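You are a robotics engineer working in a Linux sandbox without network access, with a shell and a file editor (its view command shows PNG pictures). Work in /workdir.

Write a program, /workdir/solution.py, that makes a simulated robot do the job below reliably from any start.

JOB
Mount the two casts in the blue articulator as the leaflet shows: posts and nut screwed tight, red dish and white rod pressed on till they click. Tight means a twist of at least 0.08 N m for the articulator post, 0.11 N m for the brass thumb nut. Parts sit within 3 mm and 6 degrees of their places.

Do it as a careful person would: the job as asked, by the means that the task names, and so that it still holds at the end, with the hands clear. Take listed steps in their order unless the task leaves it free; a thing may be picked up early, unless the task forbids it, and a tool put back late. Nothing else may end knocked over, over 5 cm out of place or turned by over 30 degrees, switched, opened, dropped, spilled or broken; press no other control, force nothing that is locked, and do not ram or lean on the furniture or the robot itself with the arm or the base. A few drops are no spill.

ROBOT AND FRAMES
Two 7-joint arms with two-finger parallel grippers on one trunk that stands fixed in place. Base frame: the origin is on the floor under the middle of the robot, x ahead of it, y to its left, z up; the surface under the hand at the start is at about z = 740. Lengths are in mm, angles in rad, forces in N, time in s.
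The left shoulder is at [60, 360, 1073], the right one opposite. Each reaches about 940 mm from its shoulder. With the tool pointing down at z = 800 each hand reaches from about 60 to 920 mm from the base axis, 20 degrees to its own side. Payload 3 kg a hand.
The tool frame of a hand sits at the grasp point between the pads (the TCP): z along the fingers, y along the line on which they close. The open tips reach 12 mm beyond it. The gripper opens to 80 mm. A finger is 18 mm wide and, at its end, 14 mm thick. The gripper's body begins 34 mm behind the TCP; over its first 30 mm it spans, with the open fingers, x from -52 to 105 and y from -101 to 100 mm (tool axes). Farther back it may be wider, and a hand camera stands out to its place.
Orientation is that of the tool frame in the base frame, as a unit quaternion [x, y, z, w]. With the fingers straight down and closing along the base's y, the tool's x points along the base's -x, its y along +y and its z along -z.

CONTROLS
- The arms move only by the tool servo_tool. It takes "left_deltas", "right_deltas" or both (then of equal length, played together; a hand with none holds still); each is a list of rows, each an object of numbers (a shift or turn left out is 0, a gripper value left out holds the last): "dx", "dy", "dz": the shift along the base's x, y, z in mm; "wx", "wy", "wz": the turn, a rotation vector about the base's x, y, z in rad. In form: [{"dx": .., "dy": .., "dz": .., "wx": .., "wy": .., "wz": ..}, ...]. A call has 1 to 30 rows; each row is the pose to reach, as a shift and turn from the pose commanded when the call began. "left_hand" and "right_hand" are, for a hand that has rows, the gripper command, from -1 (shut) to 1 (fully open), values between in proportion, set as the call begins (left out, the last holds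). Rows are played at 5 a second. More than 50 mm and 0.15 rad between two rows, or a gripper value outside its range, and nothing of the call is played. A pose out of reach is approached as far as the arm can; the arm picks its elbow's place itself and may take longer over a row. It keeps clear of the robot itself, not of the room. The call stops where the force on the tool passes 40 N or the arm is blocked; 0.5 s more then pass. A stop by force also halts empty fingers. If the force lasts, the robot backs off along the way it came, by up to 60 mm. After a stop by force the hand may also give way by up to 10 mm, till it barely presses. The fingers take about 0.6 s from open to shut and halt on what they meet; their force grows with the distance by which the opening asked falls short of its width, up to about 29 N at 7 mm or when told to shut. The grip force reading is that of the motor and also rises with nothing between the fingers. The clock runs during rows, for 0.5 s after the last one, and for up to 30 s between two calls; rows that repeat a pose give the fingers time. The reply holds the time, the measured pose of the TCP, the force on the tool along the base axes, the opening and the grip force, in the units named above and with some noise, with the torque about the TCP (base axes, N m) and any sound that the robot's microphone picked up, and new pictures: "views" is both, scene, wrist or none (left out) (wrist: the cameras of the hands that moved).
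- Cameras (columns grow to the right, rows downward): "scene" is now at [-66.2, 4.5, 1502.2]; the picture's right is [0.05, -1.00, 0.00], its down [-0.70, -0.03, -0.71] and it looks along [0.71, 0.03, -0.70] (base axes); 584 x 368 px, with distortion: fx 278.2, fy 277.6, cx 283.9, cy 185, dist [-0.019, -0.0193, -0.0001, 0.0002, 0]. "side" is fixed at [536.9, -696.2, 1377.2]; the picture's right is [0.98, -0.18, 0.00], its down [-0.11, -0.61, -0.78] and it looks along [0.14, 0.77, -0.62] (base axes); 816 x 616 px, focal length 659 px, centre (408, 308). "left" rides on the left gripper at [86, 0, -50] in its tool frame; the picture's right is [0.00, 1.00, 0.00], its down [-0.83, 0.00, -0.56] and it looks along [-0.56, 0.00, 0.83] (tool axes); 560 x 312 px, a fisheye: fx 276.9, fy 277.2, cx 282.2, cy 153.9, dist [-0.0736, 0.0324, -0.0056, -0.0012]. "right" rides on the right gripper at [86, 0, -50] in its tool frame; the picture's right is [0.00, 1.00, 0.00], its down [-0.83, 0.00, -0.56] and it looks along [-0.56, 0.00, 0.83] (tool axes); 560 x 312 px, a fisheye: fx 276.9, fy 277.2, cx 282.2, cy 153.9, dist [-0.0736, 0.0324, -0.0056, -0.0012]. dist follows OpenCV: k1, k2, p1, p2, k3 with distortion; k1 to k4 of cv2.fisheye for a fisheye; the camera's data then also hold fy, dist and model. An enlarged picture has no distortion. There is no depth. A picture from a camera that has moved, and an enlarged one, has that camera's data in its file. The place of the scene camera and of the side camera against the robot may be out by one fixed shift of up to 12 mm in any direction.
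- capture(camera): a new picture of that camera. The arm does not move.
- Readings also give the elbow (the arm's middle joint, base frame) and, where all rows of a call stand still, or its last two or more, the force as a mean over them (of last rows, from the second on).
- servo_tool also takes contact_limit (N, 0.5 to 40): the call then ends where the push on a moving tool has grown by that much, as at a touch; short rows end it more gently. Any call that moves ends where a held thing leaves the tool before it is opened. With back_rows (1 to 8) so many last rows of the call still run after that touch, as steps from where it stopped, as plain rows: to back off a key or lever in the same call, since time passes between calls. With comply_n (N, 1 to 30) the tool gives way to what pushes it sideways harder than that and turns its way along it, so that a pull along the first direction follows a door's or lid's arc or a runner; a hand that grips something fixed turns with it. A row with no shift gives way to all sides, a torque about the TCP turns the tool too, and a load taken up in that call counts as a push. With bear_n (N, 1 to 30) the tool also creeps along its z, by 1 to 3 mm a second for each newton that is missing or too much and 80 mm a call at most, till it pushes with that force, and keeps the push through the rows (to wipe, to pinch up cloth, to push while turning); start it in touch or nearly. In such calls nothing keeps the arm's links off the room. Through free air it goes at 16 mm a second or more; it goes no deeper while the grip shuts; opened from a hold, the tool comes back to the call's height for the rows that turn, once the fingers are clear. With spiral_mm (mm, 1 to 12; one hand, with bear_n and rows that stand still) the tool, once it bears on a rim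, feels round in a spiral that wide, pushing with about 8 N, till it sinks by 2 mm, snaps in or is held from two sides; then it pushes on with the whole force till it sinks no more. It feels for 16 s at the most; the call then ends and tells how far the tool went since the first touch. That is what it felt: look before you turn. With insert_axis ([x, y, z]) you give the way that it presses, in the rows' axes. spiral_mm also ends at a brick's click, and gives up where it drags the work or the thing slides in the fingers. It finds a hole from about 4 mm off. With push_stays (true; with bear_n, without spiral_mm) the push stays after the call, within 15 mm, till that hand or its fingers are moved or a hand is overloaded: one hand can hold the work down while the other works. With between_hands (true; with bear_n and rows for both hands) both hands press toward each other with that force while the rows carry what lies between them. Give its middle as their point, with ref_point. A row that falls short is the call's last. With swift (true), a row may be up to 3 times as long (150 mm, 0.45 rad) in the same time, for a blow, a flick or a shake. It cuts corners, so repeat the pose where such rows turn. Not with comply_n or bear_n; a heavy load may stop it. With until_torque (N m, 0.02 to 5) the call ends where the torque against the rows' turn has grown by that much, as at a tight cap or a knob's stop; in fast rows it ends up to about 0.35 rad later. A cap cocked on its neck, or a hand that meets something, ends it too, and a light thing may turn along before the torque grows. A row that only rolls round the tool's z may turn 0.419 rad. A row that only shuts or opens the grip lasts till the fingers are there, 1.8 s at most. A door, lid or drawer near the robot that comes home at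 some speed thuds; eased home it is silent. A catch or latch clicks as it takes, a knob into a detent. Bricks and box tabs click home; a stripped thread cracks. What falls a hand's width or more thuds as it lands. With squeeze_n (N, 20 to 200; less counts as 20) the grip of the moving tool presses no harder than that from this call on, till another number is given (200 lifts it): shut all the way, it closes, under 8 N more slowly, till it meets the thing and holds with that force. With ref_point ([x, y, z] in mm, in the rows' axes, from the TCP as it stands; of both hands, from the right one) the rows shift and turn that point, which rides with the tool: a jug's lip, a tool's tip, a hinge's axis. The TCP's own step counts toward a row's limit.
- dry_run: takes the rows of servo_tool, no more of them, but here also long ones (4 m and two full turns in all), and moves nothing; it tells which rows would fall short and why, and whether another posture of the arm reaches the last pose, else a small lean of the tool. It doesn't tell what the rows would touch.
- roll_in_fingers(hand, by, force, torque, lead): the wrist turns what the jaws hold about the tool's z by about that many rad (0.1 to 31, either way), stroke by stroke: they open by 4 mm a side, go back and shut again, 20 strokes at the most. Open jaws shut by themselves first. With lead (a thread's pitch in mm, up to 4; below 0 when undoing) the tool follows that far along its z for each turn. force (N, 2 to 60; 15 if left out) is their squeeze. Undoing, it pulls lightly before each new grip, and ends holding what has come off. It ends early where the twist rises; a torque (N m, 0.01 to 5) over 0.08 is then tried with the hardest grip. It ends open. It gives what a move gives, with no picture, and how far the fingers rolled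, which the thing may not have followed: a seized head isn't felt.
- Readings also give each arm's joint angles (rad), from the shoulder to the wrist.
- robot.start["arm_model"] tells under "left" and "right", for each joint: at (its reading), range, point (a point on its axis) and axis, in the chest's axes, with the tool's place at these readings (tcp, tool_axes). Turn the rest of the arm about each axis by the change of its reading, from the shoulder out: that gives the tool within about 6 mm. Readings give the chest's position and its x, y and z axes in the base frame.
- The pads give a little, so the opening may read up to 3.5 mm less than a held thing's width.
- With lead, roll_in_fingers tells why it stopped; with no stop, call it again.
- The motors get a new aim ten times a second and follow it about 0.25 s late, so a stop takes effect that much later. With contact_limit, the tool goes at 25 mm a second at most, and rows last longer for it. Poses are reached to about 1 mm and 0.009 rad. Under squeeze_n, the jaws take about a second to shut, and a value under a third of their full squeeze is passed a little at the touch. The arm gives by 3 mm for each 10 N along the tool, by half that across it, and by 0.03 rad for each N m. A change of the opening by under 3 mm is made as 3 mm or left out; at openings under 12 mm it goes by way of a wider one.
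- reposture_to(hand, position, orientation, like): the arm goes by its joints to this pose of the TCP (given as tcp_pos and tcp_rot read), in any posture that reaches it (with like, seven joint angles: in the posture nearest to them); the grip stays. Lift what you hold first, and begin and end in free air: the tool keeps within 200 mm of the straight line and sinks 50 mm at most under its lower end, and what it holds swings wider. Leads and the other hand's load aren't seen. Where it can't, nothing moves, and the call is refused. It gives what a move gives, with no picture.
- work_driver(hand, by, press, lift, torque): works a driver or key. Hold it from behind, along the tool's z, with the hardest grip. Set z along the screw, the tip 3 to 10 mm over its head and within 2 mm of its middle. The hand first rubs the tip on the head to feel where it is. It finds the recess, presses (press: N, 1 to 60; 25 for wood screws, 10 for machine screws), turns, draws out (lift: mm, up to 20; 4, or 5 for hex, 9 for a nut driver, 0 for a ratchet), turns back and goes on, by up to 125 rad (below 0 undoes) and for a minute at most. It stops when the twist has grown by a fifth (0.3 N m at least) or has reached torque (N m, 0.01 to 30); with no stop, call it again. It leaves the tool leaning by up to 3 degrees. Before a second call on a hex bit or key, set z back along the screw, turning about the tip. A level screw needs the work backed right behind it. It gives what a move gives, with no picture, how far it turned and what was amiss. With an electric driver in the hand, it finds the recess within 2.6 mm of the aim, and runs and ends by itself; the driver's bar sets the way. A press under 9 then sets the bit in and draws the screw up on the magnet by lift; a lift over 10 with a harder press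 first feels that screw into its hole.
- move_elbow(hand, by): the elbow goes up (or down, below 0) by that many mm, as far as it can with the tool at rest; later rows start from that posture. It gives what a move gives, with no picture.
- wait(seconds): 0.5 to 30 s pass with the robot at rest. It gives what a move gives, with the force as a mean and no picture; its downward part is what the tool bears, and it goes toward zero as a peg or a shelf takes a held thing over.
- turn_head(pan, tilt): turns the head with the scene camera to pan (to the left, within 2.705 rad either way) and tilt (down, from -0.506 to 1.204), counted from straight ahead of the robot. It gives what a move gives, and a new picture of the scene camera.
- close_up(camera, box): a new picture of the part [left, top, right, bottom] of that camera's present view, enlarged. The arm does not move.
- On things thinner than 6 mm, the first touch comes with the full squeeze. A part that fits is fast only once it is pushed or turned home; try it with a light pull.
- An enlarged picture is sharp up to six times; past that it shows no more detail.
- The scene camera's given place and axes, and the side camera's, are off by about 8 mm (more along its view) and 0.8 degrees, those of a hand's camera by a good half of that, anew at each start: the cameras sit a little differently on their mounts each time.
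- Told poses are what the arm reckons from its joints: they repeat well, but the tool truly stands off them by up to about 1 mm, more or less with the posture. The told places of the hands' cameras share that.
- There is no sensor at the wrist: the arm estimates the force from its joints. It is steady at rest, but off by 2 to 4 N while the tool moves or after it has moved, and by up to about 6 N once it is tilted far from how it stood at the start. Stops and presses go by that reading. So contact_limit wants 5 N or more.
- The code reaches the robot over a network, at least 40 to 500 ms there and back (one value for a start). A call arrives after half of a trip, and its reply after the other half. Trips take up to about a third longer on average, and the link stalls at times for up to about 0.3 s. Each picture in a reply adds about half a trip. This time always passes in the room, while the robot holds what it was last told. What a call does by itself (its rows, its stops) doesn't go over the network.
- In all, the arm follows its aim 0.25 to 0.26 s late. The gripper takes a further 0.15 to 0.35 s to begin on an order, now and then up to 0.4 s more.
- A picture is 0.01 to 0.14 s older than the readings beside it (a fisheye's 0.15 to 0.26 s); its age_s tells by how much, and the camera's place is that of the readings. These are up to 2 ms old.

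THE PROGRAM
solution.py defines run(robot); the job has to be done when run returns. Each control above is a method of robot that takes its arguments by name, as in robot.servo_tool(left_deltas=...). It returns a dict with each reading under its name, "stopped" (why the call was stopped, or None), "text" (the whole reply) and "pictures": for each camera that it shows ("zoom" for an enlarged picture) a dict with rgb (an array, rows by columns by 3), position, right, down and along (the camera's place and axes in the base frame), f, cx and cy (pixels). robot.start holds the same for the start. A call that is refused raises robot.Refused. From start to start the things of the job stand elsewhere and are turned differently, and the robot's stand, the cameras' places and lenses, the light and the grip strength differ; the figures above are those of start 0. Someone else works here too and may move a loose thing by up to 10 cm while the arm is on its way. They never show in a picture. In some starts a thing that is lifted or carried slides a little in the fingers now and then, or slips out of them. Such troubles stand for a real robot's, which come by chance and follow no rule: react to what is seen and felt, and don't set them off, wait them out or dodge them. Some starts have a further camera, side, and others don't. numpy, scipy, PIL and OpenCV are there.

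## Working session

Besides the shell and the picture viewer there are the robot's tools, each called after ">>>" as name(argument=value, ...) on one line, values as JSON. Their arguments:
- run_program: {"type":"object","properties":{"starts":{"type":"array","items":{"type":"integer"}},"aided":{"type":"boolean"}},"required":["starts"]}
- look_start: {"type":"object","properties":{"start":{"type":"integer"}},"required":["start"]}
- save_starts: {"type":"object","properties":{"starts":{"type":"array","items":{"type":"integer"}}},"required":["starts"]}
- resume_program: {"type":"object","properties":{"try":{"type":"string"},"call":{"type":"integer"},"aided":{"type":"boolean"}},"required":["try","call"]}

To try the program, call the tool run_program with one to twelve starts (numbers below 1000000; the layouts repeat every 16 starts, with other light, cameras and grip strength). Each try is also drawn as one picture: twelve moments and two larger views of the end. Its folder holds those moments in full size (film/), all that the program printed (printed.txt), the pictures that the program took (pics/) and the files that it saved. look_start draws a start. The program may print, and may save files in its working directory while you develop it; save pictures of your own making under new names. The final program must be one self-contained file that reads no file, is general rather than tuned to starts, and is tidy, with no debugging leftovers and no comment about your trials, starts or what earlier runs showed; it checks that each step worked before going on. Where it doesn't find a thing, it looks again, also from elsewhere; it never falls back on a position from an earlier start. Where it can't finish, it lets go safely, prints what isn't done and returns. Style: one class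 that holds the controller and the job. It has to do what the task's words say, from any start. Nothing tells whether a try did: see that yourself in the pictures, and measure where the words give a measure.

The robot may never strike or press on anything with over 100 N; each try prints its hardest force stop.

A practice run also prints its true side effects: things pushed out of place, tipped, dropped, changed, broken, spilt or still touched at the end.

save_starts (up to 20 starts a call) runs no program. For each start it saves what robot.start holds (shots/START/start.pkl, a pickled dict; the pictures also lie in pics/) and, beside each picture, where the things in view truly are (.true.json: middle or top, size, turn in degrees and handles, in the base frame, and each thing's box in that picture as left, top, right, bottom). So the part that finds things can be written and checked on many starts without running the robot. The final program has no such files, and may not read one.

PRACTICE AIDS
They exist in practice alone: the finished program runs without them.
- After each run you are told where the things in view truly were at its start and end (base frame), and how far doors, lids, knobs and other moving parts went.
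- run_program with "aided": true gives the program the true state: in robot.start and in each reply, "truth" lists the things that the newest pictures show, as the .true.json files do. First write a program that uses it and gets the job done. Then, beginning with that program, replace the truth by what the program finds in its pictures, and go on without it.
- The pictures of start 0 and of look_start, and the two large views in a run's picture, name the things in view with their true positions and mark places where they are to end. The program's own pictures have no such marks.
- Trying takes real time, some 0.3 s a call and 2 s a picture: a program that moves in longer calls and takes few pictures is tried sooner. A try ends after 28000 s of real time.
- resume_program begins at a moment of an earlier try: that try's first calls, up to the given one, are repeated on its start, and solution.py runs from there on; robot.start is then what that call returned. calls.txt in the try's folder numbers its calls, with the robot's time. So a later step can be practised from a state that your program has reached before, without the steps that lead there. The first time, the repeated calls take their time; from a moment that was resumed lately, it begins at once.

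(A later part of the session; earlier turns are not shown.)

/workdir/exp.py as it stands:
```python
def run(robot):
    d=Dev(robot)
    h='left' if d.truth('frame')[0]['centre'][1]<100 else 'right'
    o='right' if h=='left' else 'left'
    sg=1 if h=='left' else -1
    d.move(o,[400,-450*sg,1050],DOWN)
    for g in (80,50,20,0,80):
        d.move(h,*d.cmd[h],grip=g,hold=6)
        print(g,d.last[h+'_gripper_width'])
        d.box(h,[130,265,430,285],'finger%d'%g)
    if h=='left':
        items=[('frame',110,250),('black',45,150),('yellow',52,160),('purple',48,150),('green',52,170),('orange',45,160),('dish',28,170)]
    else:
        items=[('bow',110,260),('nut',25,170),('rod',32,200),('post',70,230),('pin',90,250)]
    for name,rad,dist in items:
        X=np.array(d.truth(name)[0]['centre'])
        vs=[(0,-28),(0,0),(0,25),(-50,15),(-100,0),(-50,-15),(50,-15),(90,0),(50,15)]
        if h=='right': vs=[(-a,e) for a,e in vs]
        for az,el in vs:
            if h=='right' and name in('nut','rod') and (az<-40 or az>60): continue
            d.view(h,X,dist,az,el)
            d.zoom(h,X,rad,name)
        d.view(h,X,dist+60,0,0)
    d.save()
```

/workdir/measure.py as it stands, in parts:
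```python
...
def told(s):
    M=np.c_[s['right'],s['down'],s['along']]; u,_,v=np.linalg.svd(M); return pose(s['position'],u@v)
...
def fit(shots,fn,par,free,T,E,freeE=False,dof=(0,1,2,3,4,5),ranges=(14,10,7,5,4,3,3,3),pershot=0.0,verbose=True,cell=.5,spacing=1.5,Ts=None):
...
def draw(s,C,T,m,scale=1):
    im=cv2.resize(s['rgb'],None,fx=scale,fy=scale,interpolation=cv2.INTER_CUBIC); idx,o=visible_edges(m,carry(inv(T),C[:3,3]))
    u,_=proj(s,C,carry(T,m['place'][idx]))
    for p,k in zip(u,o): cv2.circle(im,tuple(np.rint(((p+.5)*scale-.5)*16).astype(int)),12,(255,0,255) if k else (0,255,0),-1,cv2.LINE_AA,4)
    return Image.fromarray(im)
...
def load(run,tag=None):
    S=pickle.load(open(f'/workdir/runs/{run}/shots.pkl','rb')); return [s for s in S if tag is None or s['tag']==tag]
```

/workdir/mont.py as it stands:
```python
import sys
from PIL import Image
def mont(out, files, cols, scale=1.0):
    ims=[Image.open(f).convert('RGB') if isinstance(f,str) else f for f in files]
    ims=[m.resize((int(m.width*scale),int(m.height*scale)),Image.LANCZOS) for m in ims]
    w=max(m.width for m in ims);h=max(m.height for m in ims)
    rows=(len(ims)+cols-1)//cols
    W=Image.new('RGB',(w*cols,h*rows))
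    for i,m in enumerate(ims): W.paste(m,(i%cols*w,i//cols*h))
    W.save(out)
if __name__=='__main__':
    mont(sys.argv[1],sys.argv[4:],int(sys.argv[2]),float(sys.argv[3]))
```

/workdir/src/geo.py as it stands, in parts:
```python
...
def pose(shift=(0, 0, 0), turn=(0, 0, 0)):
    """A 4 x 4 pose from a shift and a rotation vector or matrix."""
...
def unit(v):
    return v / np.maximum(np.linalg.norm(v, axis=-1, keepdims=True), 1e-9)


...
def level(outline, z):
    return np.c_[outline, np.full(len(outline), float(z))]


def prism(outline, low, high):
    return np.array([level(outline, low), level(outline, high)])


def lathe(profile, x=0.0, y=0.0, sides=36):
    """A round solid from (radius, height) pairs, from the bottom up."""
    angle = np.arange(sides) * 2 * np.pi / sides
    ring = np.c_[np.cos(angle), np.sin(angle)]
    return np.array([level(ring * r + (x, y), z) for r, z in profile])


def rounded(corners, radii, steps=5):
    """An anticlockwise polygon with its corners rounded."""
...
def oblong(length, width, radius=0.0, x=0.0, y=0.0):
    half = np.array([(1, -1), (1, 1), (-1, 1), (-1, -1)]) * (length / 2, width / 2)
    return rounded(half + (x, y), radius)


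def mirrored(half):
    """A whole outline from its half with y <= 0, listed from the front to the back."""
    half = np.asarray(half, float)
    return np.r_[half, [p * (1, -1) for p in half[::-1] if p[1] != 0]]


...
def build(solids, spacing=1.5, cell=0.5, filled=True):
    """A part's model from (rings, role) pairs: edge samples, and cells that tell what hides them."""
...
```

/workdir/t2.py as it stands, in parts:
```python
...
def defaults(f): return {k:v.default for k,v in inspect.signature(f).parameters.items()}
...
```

View /workdir/pics/m.png

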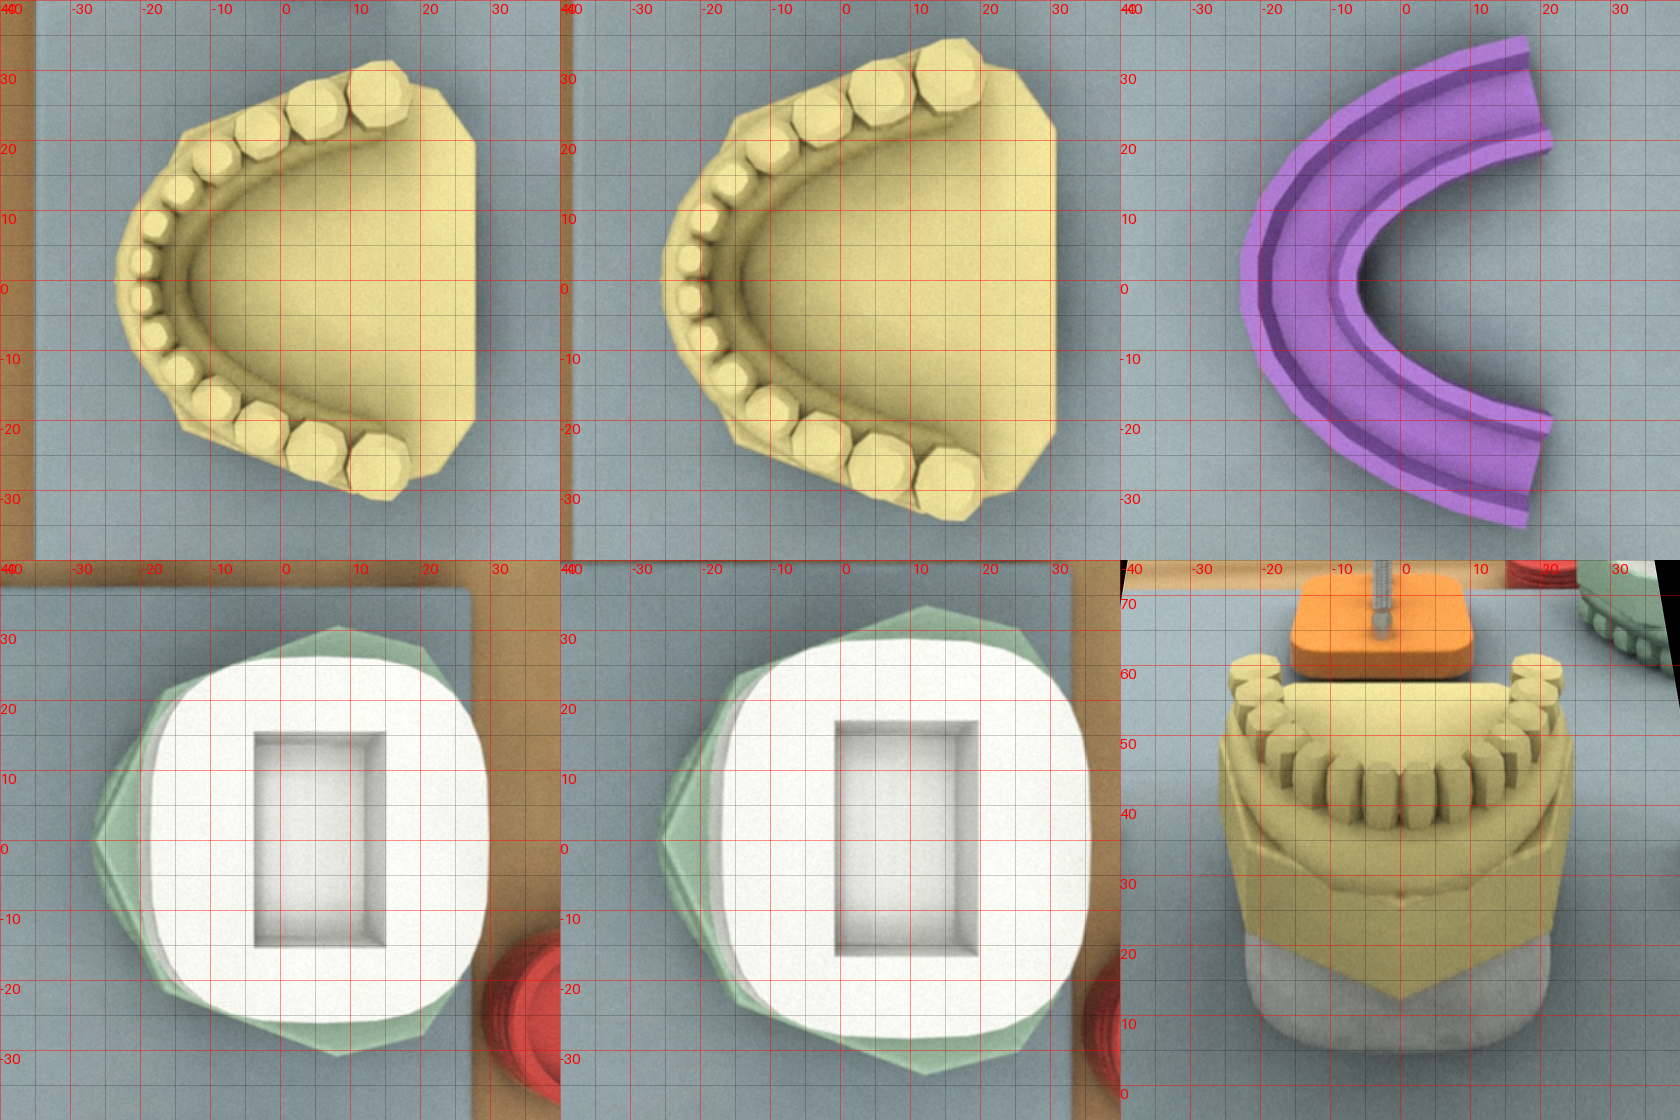

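```bash
cd /workdir; cat > t4.py <<'EOF'
from t2 import *
def arch(t,off,x0=-26,a=47.7,b=27.7):
    t=np.atleast_1d(t); n=unit(np.c_[-np.cos(t)/a,np.sin(t)/b]); return np.c_[x0+a*(1-np.cos(t)),b*np.sin(t)]+n*off
def band(o1,o2,T,n=14,**k):
    t=np.linspace(T,-T,n); return np.r_[arch(t,o1,**k),arch(t[::-1],o2,**k)]
def blob(a,b,e,n=32):
    t=np.arange(n)*2*np.pi/n; return np.c_[a*np.sign(np.cos(t))*np.abs(np.cos(t).round(9))**e,b*np.sign(np.sin(t))*np.abs(np.sin(t).round(9))**e]
def flip(solids,H): return [((r*(1,1,-1)+(0,0,H))[::-1],role) for r,role in solids]
def cast(pa=24.2,pb=26.2,pe=.6,pa2=23,pb2=25,pz=7,pa3=24.2,pb3=26.2,h1=16,h2=29,H=43,x0=-32,x1=-21,y1=23.5,x2=6,y2=33.5,x3=19,y3=30,x4=25,y4=21.5,ax=-26,aa=47.7,ab=27.7,dt=.197,r0=2.8,r6=4.7,tz=41.5,gw=5.5,gw2=4,gh=35,tt=.7):
    o=mirrored([(x0,0),(x1,-y1),(x2,-y2),(x3,-y3),(x4,-y4)]); k=dict(x0=ax,a=aa,b=ab)
    out=[(np.array([level(blob(pa,pb,pe),0),level(blob(pa2,pb2,pe),pz),level(blob(pa3,pb3,pe),h1)]),'white'),(prism(o,h1,h2),'body'),
         (np.array([level(band(gw,-gw,6.5*dt,**k),h2),level(band(gw2,-gw2,6.5*dt,**k),gh)]),'body')]
    for i in range(14):
        r=r0+(r6-r0)*(abs(i-6.5)-.5)/6
        out.append((lathe([(r*.85,gh),(r,gh+2),(r,tz),(r*tt,H)],*arch((i-6.5)*dt,0,**k)[0],sides=12),'body'))
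    return out
def green(kx=18.8,ky=30.8,kx2=15.5,ky2=27.5,kz=37,**k):
    return flip(cast(**k),43)+[(np.array([level(oblong(kx2,ky2),kz),level(oblong(kx,ky),43)]),'pit')]
def purple(ax=-26,aa=47.7,ab=27.7,T=1.28,o=8.3,i=-8.3,o1=6,i1=-6,o2=4.3,i2=-4.3,z1=6.5,H=10):
    k=dict(x0=ax,a=aa,b=ab)
    w=lambda a,b,c,d: np.array([level(band(a,b,T,**k),0),level(band(c,d,T,**k),H-z1),level(band(c,d,T,**k),z1),level(band(a,b,T,**k),H)])
    return [(w(o,o1,o,o2),'body'),(w(i1,i,i2,i),'body'),(prism(band(o2,i2,T,**k),H-z1,z1),'body')]
if __name__=='__main__':
    E=pickle.load(open('E6.pkl','rb')); o=np.array([-.75,-.7,-.3]); ims=[]
    S=load('005_start6','green'); p={**defaults(cast),**defaults(green)}; p.pop('k'); T=pose(o+(756,403,748))
    T,_,p,D=fit(S,green,p,[],T,E,ranges=(7,5,4))
    T,_,p,D=fit(S,green,p,[k for k in p if k not in('H','ax','aa','ab','dt','r0','r6','tz','tt','gw','gw2','gh')],T,E,pershot=.3,ranges=(10,7,5,4,3,3,3))
    m=build(green(**p)); ims+=[draw(S[i],D[i]@told(S[i])@E,T,m) for i in(2,3,4)]
    S=load('005_start6','yellow'); p={k:p[k] for k in defaults(cast)}; T=pose(o+(656,310,748))
    T,_,p,D=fit(S,cast,p,[],T,E,ranges=(7,5,4))
    T,_,p,D=fit(S,cast,p,['H','ax','aa','ab','dt','r0','r6','tz','tt','gw','gw2','gh','h2'],T,E,pershot=.3,ranges=(10,7,5,4,3,3,3))
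    m=build(cast(**p)); ims+=[draw(S[i],D[i]@told(S[i])@E,T,m) for i in(1,3,4)]
    S=load('005_start6','purple'); p=defaults(purple); T=pose(o+(661,403,748))
    T,_,p,D=fit(S,purple,p,[],T,E,ranges=(7,5,4))
    T,_,p,D=fit(S,purple,p,[k for k in p if k not in('ax','i')],T,E,pershot=.3,ranges=(10,7,5,4,3,3,3))
    m=build(purple(**p)); ims+=[draw(S[i],D[i]@told(S[i])@E,T,m) for i in(0,3,4)]
    mont('pics/m.png',[a.crop((50,50,510,510)) for a in ims],3,1)
EOF
python3 t4.py
```

```text
n 4440 med|r| 1.32 T [755.51 401.92 747.41] [-0.12 -0.81 -0.23] E [-2.6   0.19 -5.86] [-0.1   0.2   0.22]
{'pa': 24.2, 'pb': 26.2, 'pe': 0.6, 'pa2': 23.0, 'pb2': 25.0, 'pz': 7.0, 'pa3': 24.2, 'pb3': 26.2, 'h1': 16.0, 'h2': 29.0, 'H': 43.0, 'x0': -32.0, 'x1': -21.0, 'y1': 23.5, 'x2': 6.0, 'y2': 33.5, 'x3': 19.0, 'y3': 30.0, 'x4': 25.0, 'y4': 21.5, 'ax': -26.0, 'aa': 47.7, 'ab': 27.7, 'dt': 0.2, 'r0': 2.8, 'r6': 4.7, 'tz': 41.5, 'gw': 5.5, 'gw2': 4.0, 'gh': 35.0, 'tt': 0.7, 'kx': 18.8, 'ky': 30.8, 'kx2': 15.5, 'ky2': 27.5, 'kz': 37.0}
n 4466 med|r| 0.21 T [754.69 401.91 747.53] [-0.04  0.15 -0.14] E [-2.6   0.19 -5.86] [-0.1   0.2   0.22]
pershot [[-0.19, -0.35, -0.12], [-0.03, 0.06, 0.1], [0.22, -0.14, 0.36], [0.05, 0.42, -0.24], [-0.21, 0.14, -0.15], [-0.07, -0.09, 0.01], [-0.02, 0.06, -0.05], [0.08, 0.03, 0.05], [0.16, -0.13, 0.04]]
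{'pa': 24.24, 'pb': 26.22, 'pe': 0.67, 'pa2': 24.26, 'pb2': 26.26, 'pz': 3.78, 'pa3': 24.45, 'pb3': 26.96, 'h1': 14.73, 'h2': 29.9, 'H': 43.0, 'x0': -31.06, 'x1': -20.19, 'y1': 23.54, 'x2': 6.73, 'y2': 33.75, 'x3': 20.22, 'y3': 30.39, 'x4': 26.21, 'y4': 21.77, 'ax': -26.0, 'aa': 47.7, 'ab': 27.7, 'dt': 0.2, 'r0': 2.8, 'r6': 4.7, 'tz': 41.5, 'gw': 5.5, 'gw2': 4.0, 'gh': 35.0, 'tt': 0.7, 'kx': 18.86, 'ky': 30.91, 'kx2': 15.98, 'ky2': 28.02, 'kz': 37.47}
n 7113 med|r| 1.46 T [654.67 309.13 746.65] [-0.06  0.57 -0.01] E [-2.6   0.19 -5.86] [-0.1   0.2   0.22]
{'pa': 24.24, 'pb': 26.22, 'pe': 0.67, 'pa2': 24.26, 'pb2': 26.26, 'pz': 3.78, 'pa3': 24.45, 'pb3': 26.96, 'h1': 14.73, 'h2': 29.9, 'H': 43.0, 'x0': -31.06, 'x1': -20.19, 'y1': 23.54, 'x2': 6.73, 'y2': 33.75, 'x3': 20.22, 'y3': 30.39, 'x4': 26.21, 'y4': 21.77, 'ax': -26.0, 'aa': 47.7, 'ab': 27.7, 'dt': 0.2, 'r0': 2.8, 'r6': 4.7, 'tz': 41.5, 'gw': 5.5, 'gw2': 4.0, 'gh': 35.0, 'tt': 0.7}
n 6394 med|r| 0.64 T [654.3  309.07 747.54] [-0.03  0.01 -0.08] E [-2.6   0.19 -5.86] [-0.1   0.2   0.22]
pershot [[0.01, -0.15, -0.04], [-0.05, 0.19, 0.03], [0.01, -0.13, 0.01], [-0.0, 0.08, -0.03], [-0.12, 0.01, -0.04], [-0.14, -0.11, -0.04], [0.19, 0.19, 0.06], [-0.0, 0.05, 0.04], [0.1, -0.12, 0.0]]
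{'pa': 24.24, 'pb': 26.22, 'pe': 0.67, 'pa2': 24.26, 'pb2': 26.26, 'pz': 3.78, 'pa3': 24.45, 'pb3': 26.96, 'h1': 14.73, 'h2': 27.4, 'H': 42.3, 'x0': -31.06, 'x1': -20.19, 'y1': 23.54, 'x2': 6.73, 'y2': 33.75, 'x3': 20.22, 'y3': 30.39, 'x4': 26.21, 'y4': 21.77, 'ax': -25.12, 'aa': 53.98, 'ab': 29.32, 'dt': 0.18, 'r0': 2.65, 'r6': 4.81, 'tz': 40.13, 'gw': 5.94, 'gw2': 3.84, 'gh': 36.2, 'tt': 0.64}
n 3419 med|r| 1.12 T [660.31 401.93 747.6 ] [ 0.14 -0.32  0.27] E [-2.6   0.19 -5.86] [-0.1   0.2   0.22]
{'ax': -26.0, 'aa': 47.7, 'ab': 27.7, 'T': 1.28, 'o': 8.3, 'i': -8.3, 'o1': 6.0, 'i1': -6.0, 'o2': 4.3, 'i2': -4.3, 'z1': 6.5, 'H': 10.0}
n 3684 med|r| 0.22 T [660.45 401.9  747.45] [-0.03  0.06 -0.11] E [-2.6   0.19 -5.86] [-0.1   0.2   0.22]
pershot [[-0.05, -0.12, -0.03], [0.07, -0.02, 0.04], [0.07, -0.14, 0.12], [0.02, 0.24, -0.16], [0.01, 0.04, -0.02], [-0.2, -0.23, 0.02], [-0.07, 0.22, 0.03], [0.12, 0.01, -0.01], [0.03, -0.02, 0.02]]
{'ax': -26.0, 'aa': 52.58, 'ab': 29.11, 'T': 1.22, 'o': 8.42, 'i': -8.3, 'o1': 5.88, 'i1': -5.76, 'o2': 5.53, 'i2': -3.94, 'z1': 6.01, 'H': 10.0}
```

View /workdir/pics/m.png

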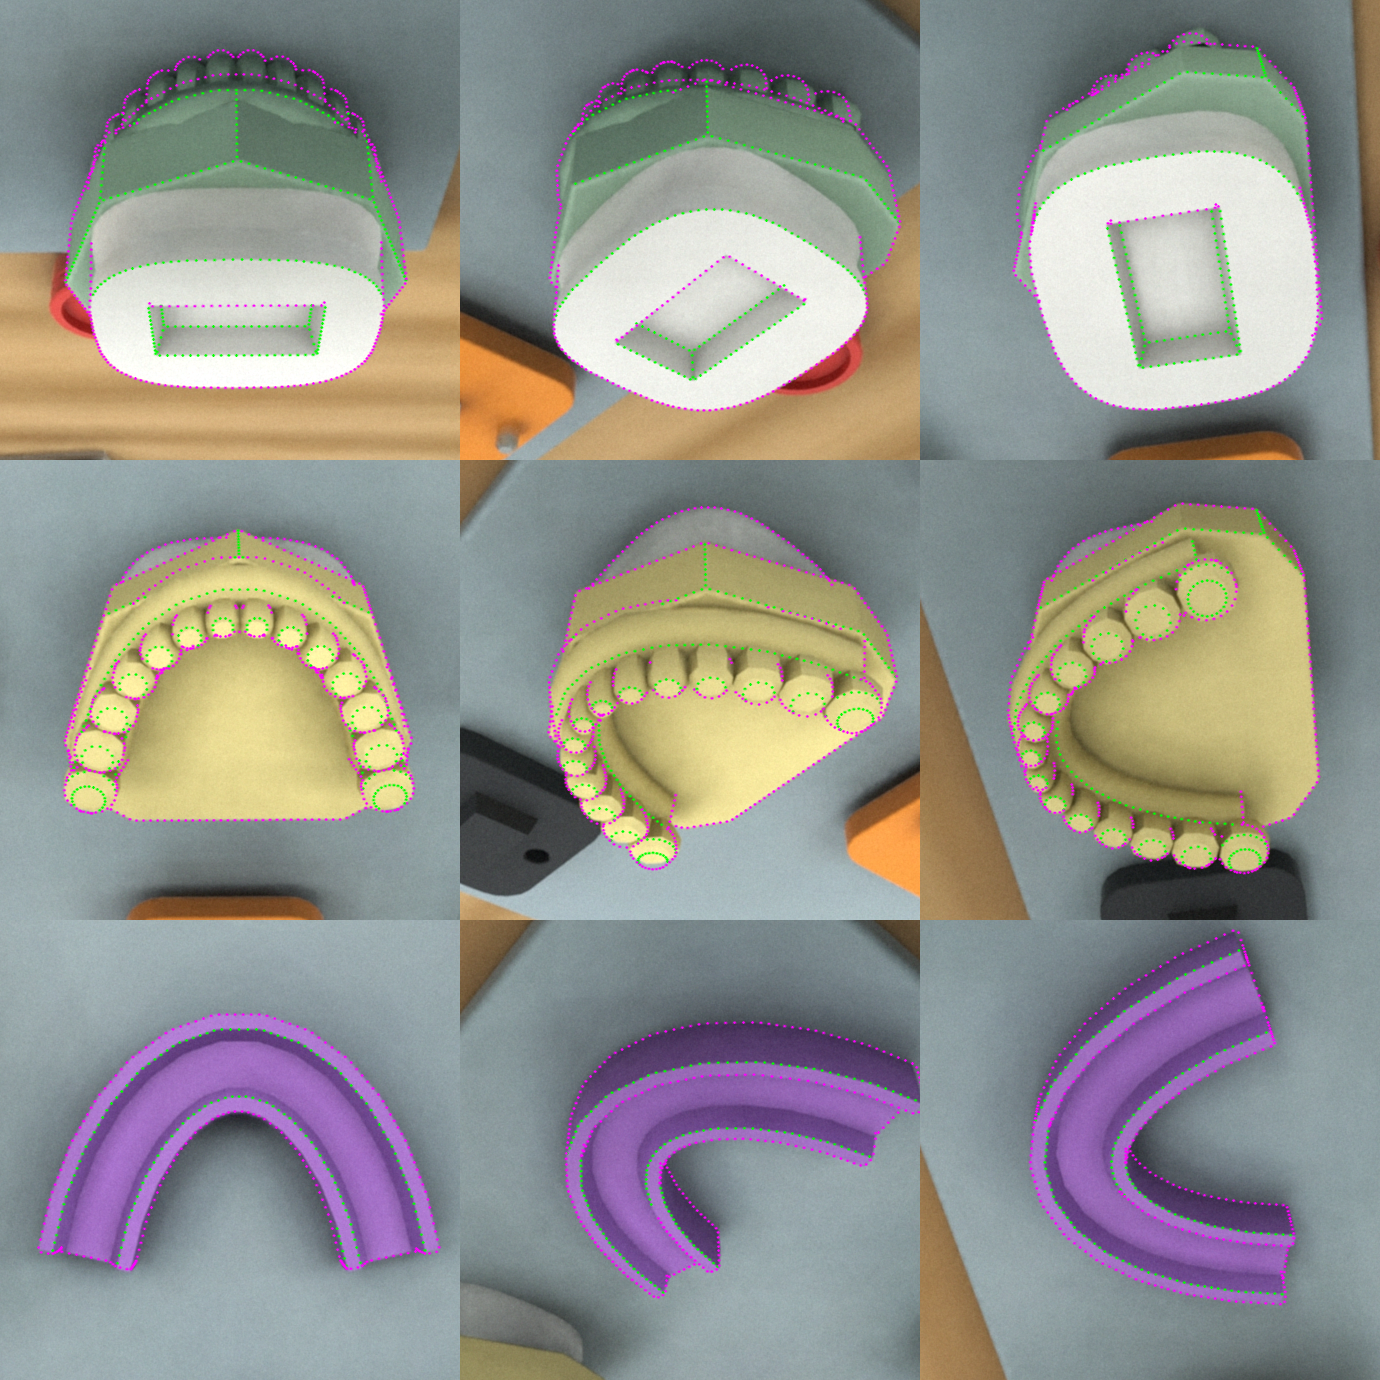

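```bash
cd /workdir
python3 - <<'EOF'
from measure import *
S=load('005_start11');S6=load('005_start6')
mont('pics/m.png',[Image.fromarray(s['rgb']) for s in [S[5],S[8],S[12],S[16],S[21],S[26],S[35],S6[60],S6[53]]],3,1)
EOF
```

```text
(no output)
```

View /workdir/pics/m.png

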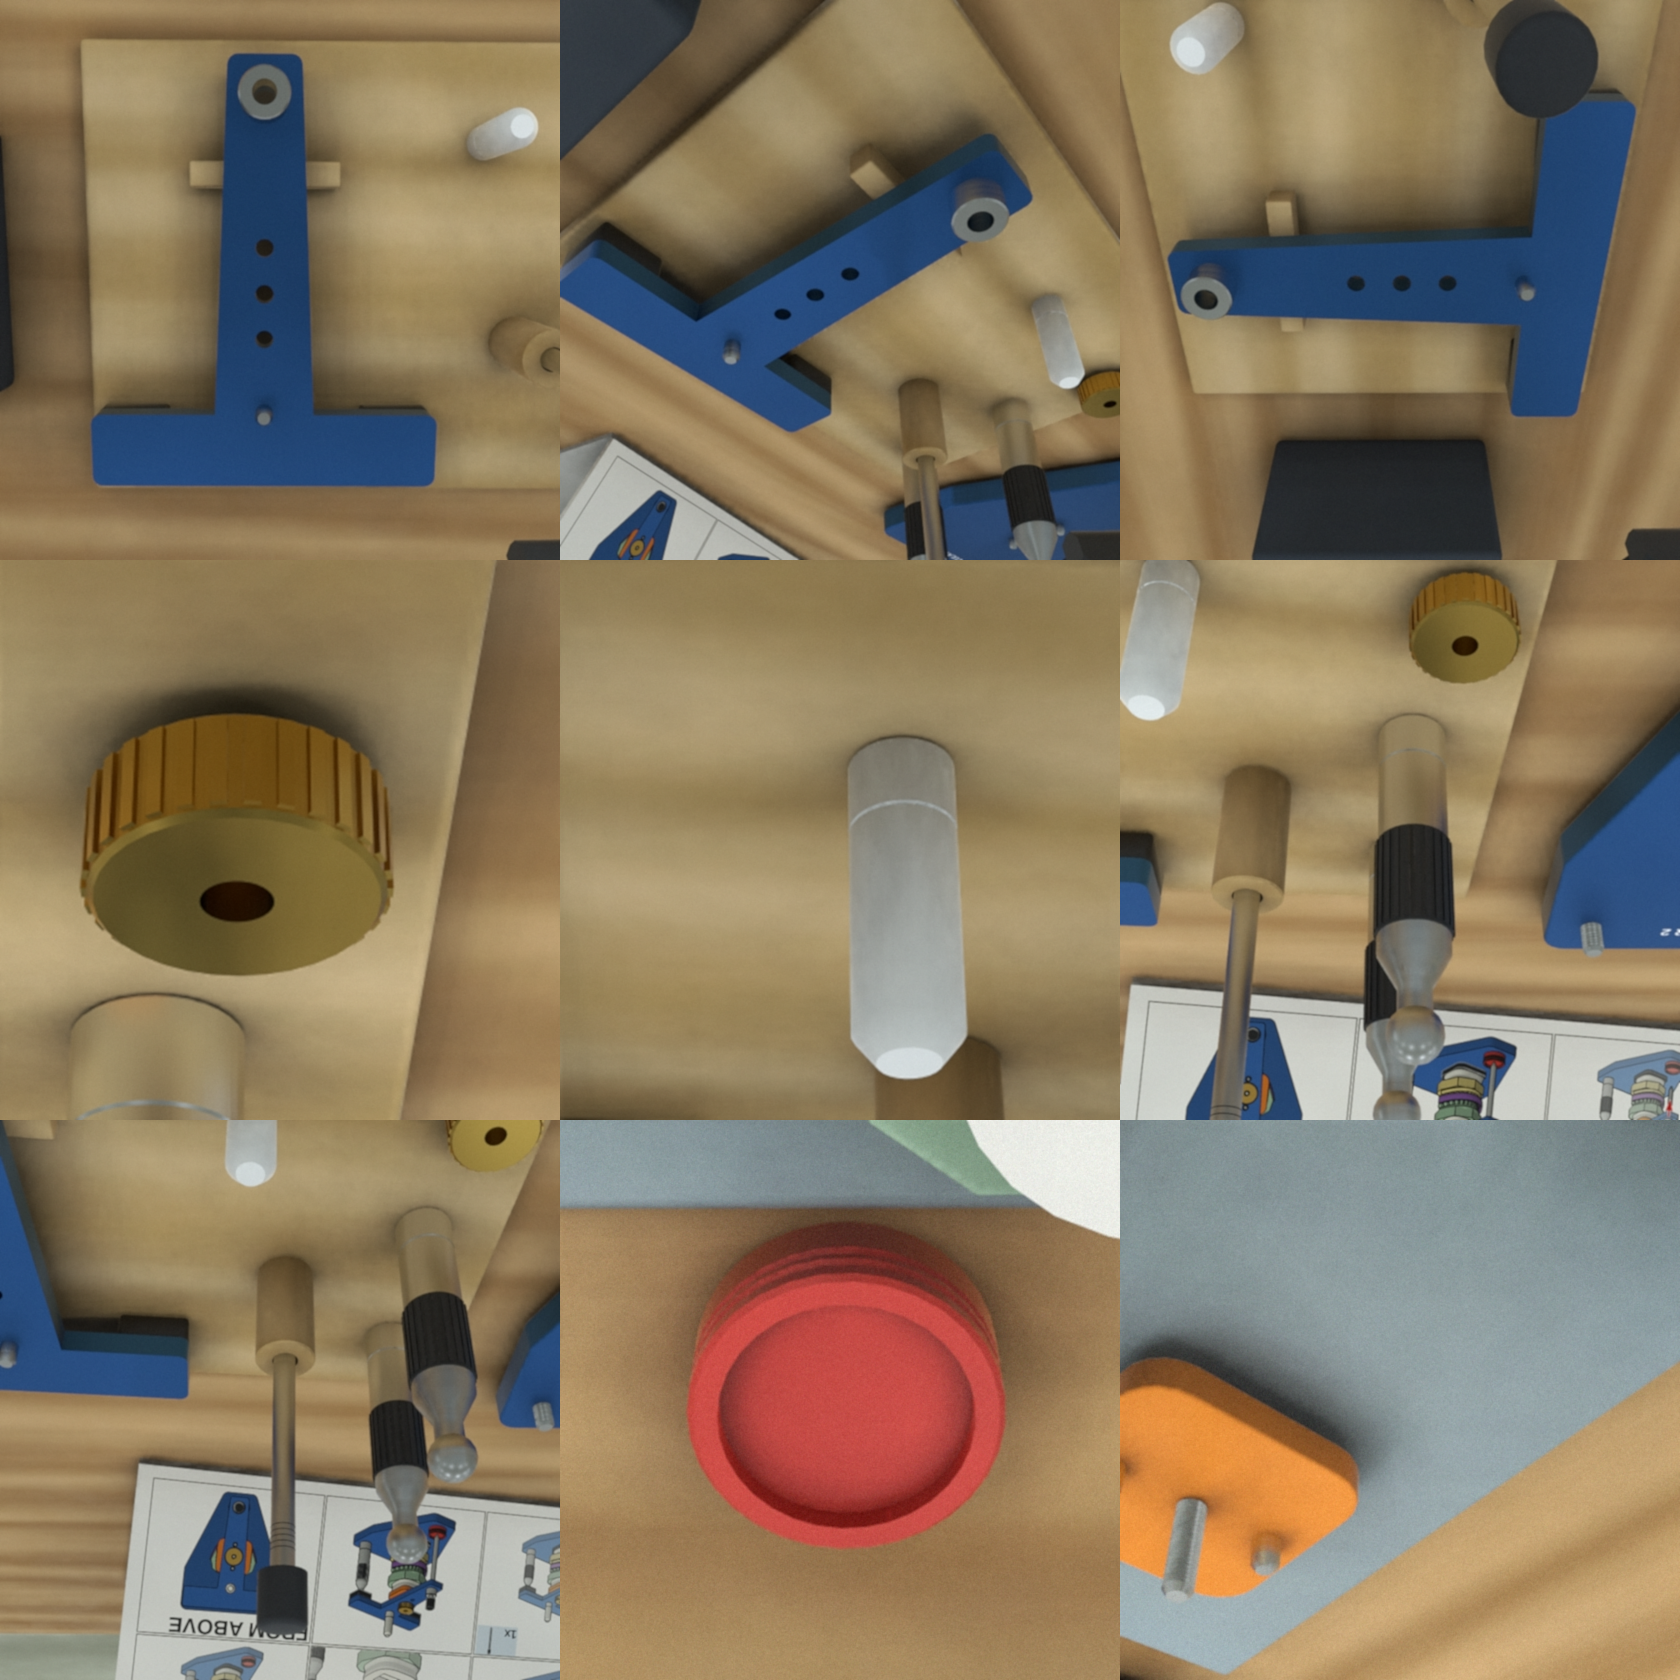

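```bash
cd /workdir; cat > t5.py <<'EOF'
from t4 import *
def bow(xf=-90,yf=14,xs=49,ys=20,xb=79,yb=70,r=4,z0=10,z1=20,bx=-74,br=10,bh=34,bi=4.6,hx=18,hr=3.5,hr0=3.5,px=50,pr=3,ph=28,s0=50,s1=78,sy0=40,sy1=69,sz=0):
    o=rounded(mirrored([(xf,-yf),(xs,-ys),(xs,-yb),(xb,-yb)]),[r,0,r,r,r,r,0,r])
    out=[(prism(o,z0,z1),'body'),(lathe([(br,z1),(br,bh)],bx),'steel'),(pin(px,0,pr,z1,ph),'steel')]
    out+=[(prism(oblong(s1-s0,sy1-sy0,0,(s0+s1)/2,k*(sy0+sy1)/2),sz,z0),'black') for k in(1,-1)]
    return out+[(lathe([(bi,z0),(bi,bh)],bx,0,24),'hole')]+[(lathe([(q,z0),(q,z1)],x,0,24),'hole') for x,q in((-hx,hr),(0,hr0),(hx,hr))]
def nut(r=13.3,z0=4,z1=13,r1=12.3,H=14,hr=3,cr=7):
    return [(lathe([(cr,0),(cr,z0)]),'body'),(lathe([(r,z0),(r,z1),(r1,H)]),'body'),(lathe([(hr,0),(hr,H)],sides=24),'hole')]
def rod(r=7,z1=40,r1=4,H=44): return [(lathe([(r,0),(r,z1),(r1,H)]),'body')]
def post(r=9,z0=40,z1=70,rs=10,r2=9,z2=74,r3=4,z3=88,zb=98,rb=7):
    t=np.linspace(-55,88,12)*DEG
    return [(lathe([(r,0),(r,z0)]),'steel'),(lathe([(rs,z0),(rs,z1)]),'black'),(lathe([(r2,z1),(r2,z2),(r3,z3)]+[(rb*np.cos(a),zb+rb*np.sin(a)) for a in t]),'steel')]
def gpin(r=4,z0=123,H=141,rh=8): return [(lathe([(r,43),(r,z0)]),'steel'),(lathe([(rh,z0),(rh,H)]),'black')]
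def dish(r=16,H=13,ri=13,zi=9): return [(lathe([(r,0),(r,H)]),'body'),(lathe([(ri,zi),(ri,H)]),'pit')]
def orange(a=52,r=10,z0=5,z1=13,px=18,pr=2.8,ph=21,sr=3,H=34):
    return [(np.array([level(oblong(15,27),0),level(oblong(18,30),z0)]),'body'),(prism(oblong(a,a,r),z0,z1),'body'),(pin(px,0,pr,z1,ph),'steel'),(pin(-px,0,pr,z1,ph),'steel'),(pin(0,0,sr,z1,H),'steel')]
if __name__=='__main__':
    ims=[]
    def go(S,fn,T,E,fixed=(),fE=False,shown=(0,),dof=range(6),R0=(20,14,10,7),**k):
        print('---',fn.__name__)
        p={**defaults(fn),**k}
        T,E,p,D=fit(S,fn,p,[],T,E,fE,dof=dof,ranges=R0,verbose=False)
        T,E,p,D=fit(S,fn,p,[k for k in p if k not in fixed],T,E,fE,dof=dof,ranges=(10,7,5,4,3))
        T,E,p,D=fit(S,fn,p,[k for k in p if k not in fixed],T,E,fE,dof=dof,pershot=.3,ranges=(4,3,3,3))
        m=build(fn(**p)); ims.extend(draw(S[i],D[i]@told(S[i])@E,T,m) for i in shown)
        return T,E
    import io,contextlib
    S=load('005_start11')
    T,E=go(S[5:14],bow,pose((705.5,-160,748)),np.eye(4),('xf','xb','yb','sz','bh'),True,(1,3,6))
    pickle.dump(E,open('E11.pkl','wb'))
    go(S[14:18],nut,pose((650,4,748)),E,('H','cr'),shown=(2,),dof=(0,1,2))
    go(S[19:24],rod,pose((661,-57,748)),E,('H',),shown=(2,),dof=(0,1,2))
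    go(S[24:33],post,pose((721,4,748)),E,(),shown=(2,),dof=(0,1),R0=(7,5))
    go(S[33:40],gpin,pose((748,-47,748)),E,(),shown=(2,),dof=(0,1,3,4),R0=(7,5))
    E=pickle.load(open('E6.pkl','rb'));S=load('005_start6')
    go([S[i] for i in(59,60,63,64,65,66,67)],dish,pose((814,370,740)),E,('H',),shown=(1,),dof=(0,1,2))
    go(S[50:59],orange,pose((740,253,748),(0,0,-DEG)),E,('H',),shown=(3,),R0=(10,7))
    mont('pics/m.png',ims,3,.9)
EOF
python3 t5.py | awk '/---/{print;n=0;next}{n++; if(n==3||n==5)print}'
```

```text
--- bow
n 8559 med|r| 0.18 T [ 705.51 -159.53  747.54] [-0.08  0.06 -0.05] E [ 4.94  0.81 -3.88] [-0.06  0.23 -0.19]
{'xf': -90.0, 'yf': 13.89, 'xs': 49.01, 'ys': 19.94, 'xb': 79.0, 'yb': 70.0, 'r': 4.18, 'z0': 12.01, 'z1': 21.91, 'bx': -74.17, 'br': 9.59, 'bh': 34.0, 'bi': 4.36, 'hx': 18.03, 'hr': 3.27, 'hr0': 3.37, 'px': 48.1, 'pr': 2.56, 'ph': 31.91, 's0': 50.59, 's1': 78.02, 'sy0': 41.14, 'sy1': 68.85, 'sz': 0.0}
--- nut
n 824 med|r| 0.44 T [651.14   5.64 747.24] [ 0. -0. -0.] E [ 4.94  0.81 -3.88] [-0.06  0.23 -0.19]
{'r': 13.58, 'z0': 3.45, 'z1': 13.44, 'r1': 12.95, 'H': 14.0, 'hr': 3.32, 'cr': 7.0}
--- rod
n 619 med|r| 0.24 T [660.97 -55.93 747.48] [-0. -0. -0.] E [ 4.94  0.81 -3.88] [-0.06  0.23 -0.19]
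{'r': 7.06, 'z1': 39.91, 'r1': 4.04, 'H': 44.0}
--- post
n 2737 med|r| 0.4 T [720.53   4.48 748.  ] [-0.  0.  0.] E [ 4.94  0.81 -3.88] [-0.06  0.23 -0.19]
{'r': 9.94, 'z0': 40.26, 'z1': 70.33, 'rs': 10.81, 'r2': 10.03, 'z2': 74.35, 'r3': 4.81, 'z3': 84.49, 'zb': 97.01, 'rb': 7.55}
--- gpin
n 1326 med|r| 0.29 T [743.67 -45.69 748.  ] [ 0.28  2.73 -0.  ] E [ 4.94  0.81 -3.88] [-0.06  0.23 -0.19]
{'r': 3.94, 'z0': 122.8, 'H': 139.7, 'rh': 7.82}
--- dish
n 1730 med|r| 0.95 T [814.75 369.97 739.58] [-0. -0. -0.] E [-2.6   0.19 -5.86] [-0.1   0.2   0.22]
{'r': 15.82, 'H': 13.0, 'ri': 12.97, 'zi': 10.07}
--- orange
n 1357 med|r| 0.26 T [740.02 253.18 747.02] [-0.06  0.16 -1.03] E [-2.6   0.19 -5.86] [-0.1   0.2   0.22]
{'a': 52.2, 'r': 9.94, 'z0': 5.68, 'z1': 12.97, 'px': 18.3, 'pr': 2.8, 'ph': 20.31, 'sr': 3.06, 'H': 34.0}
```

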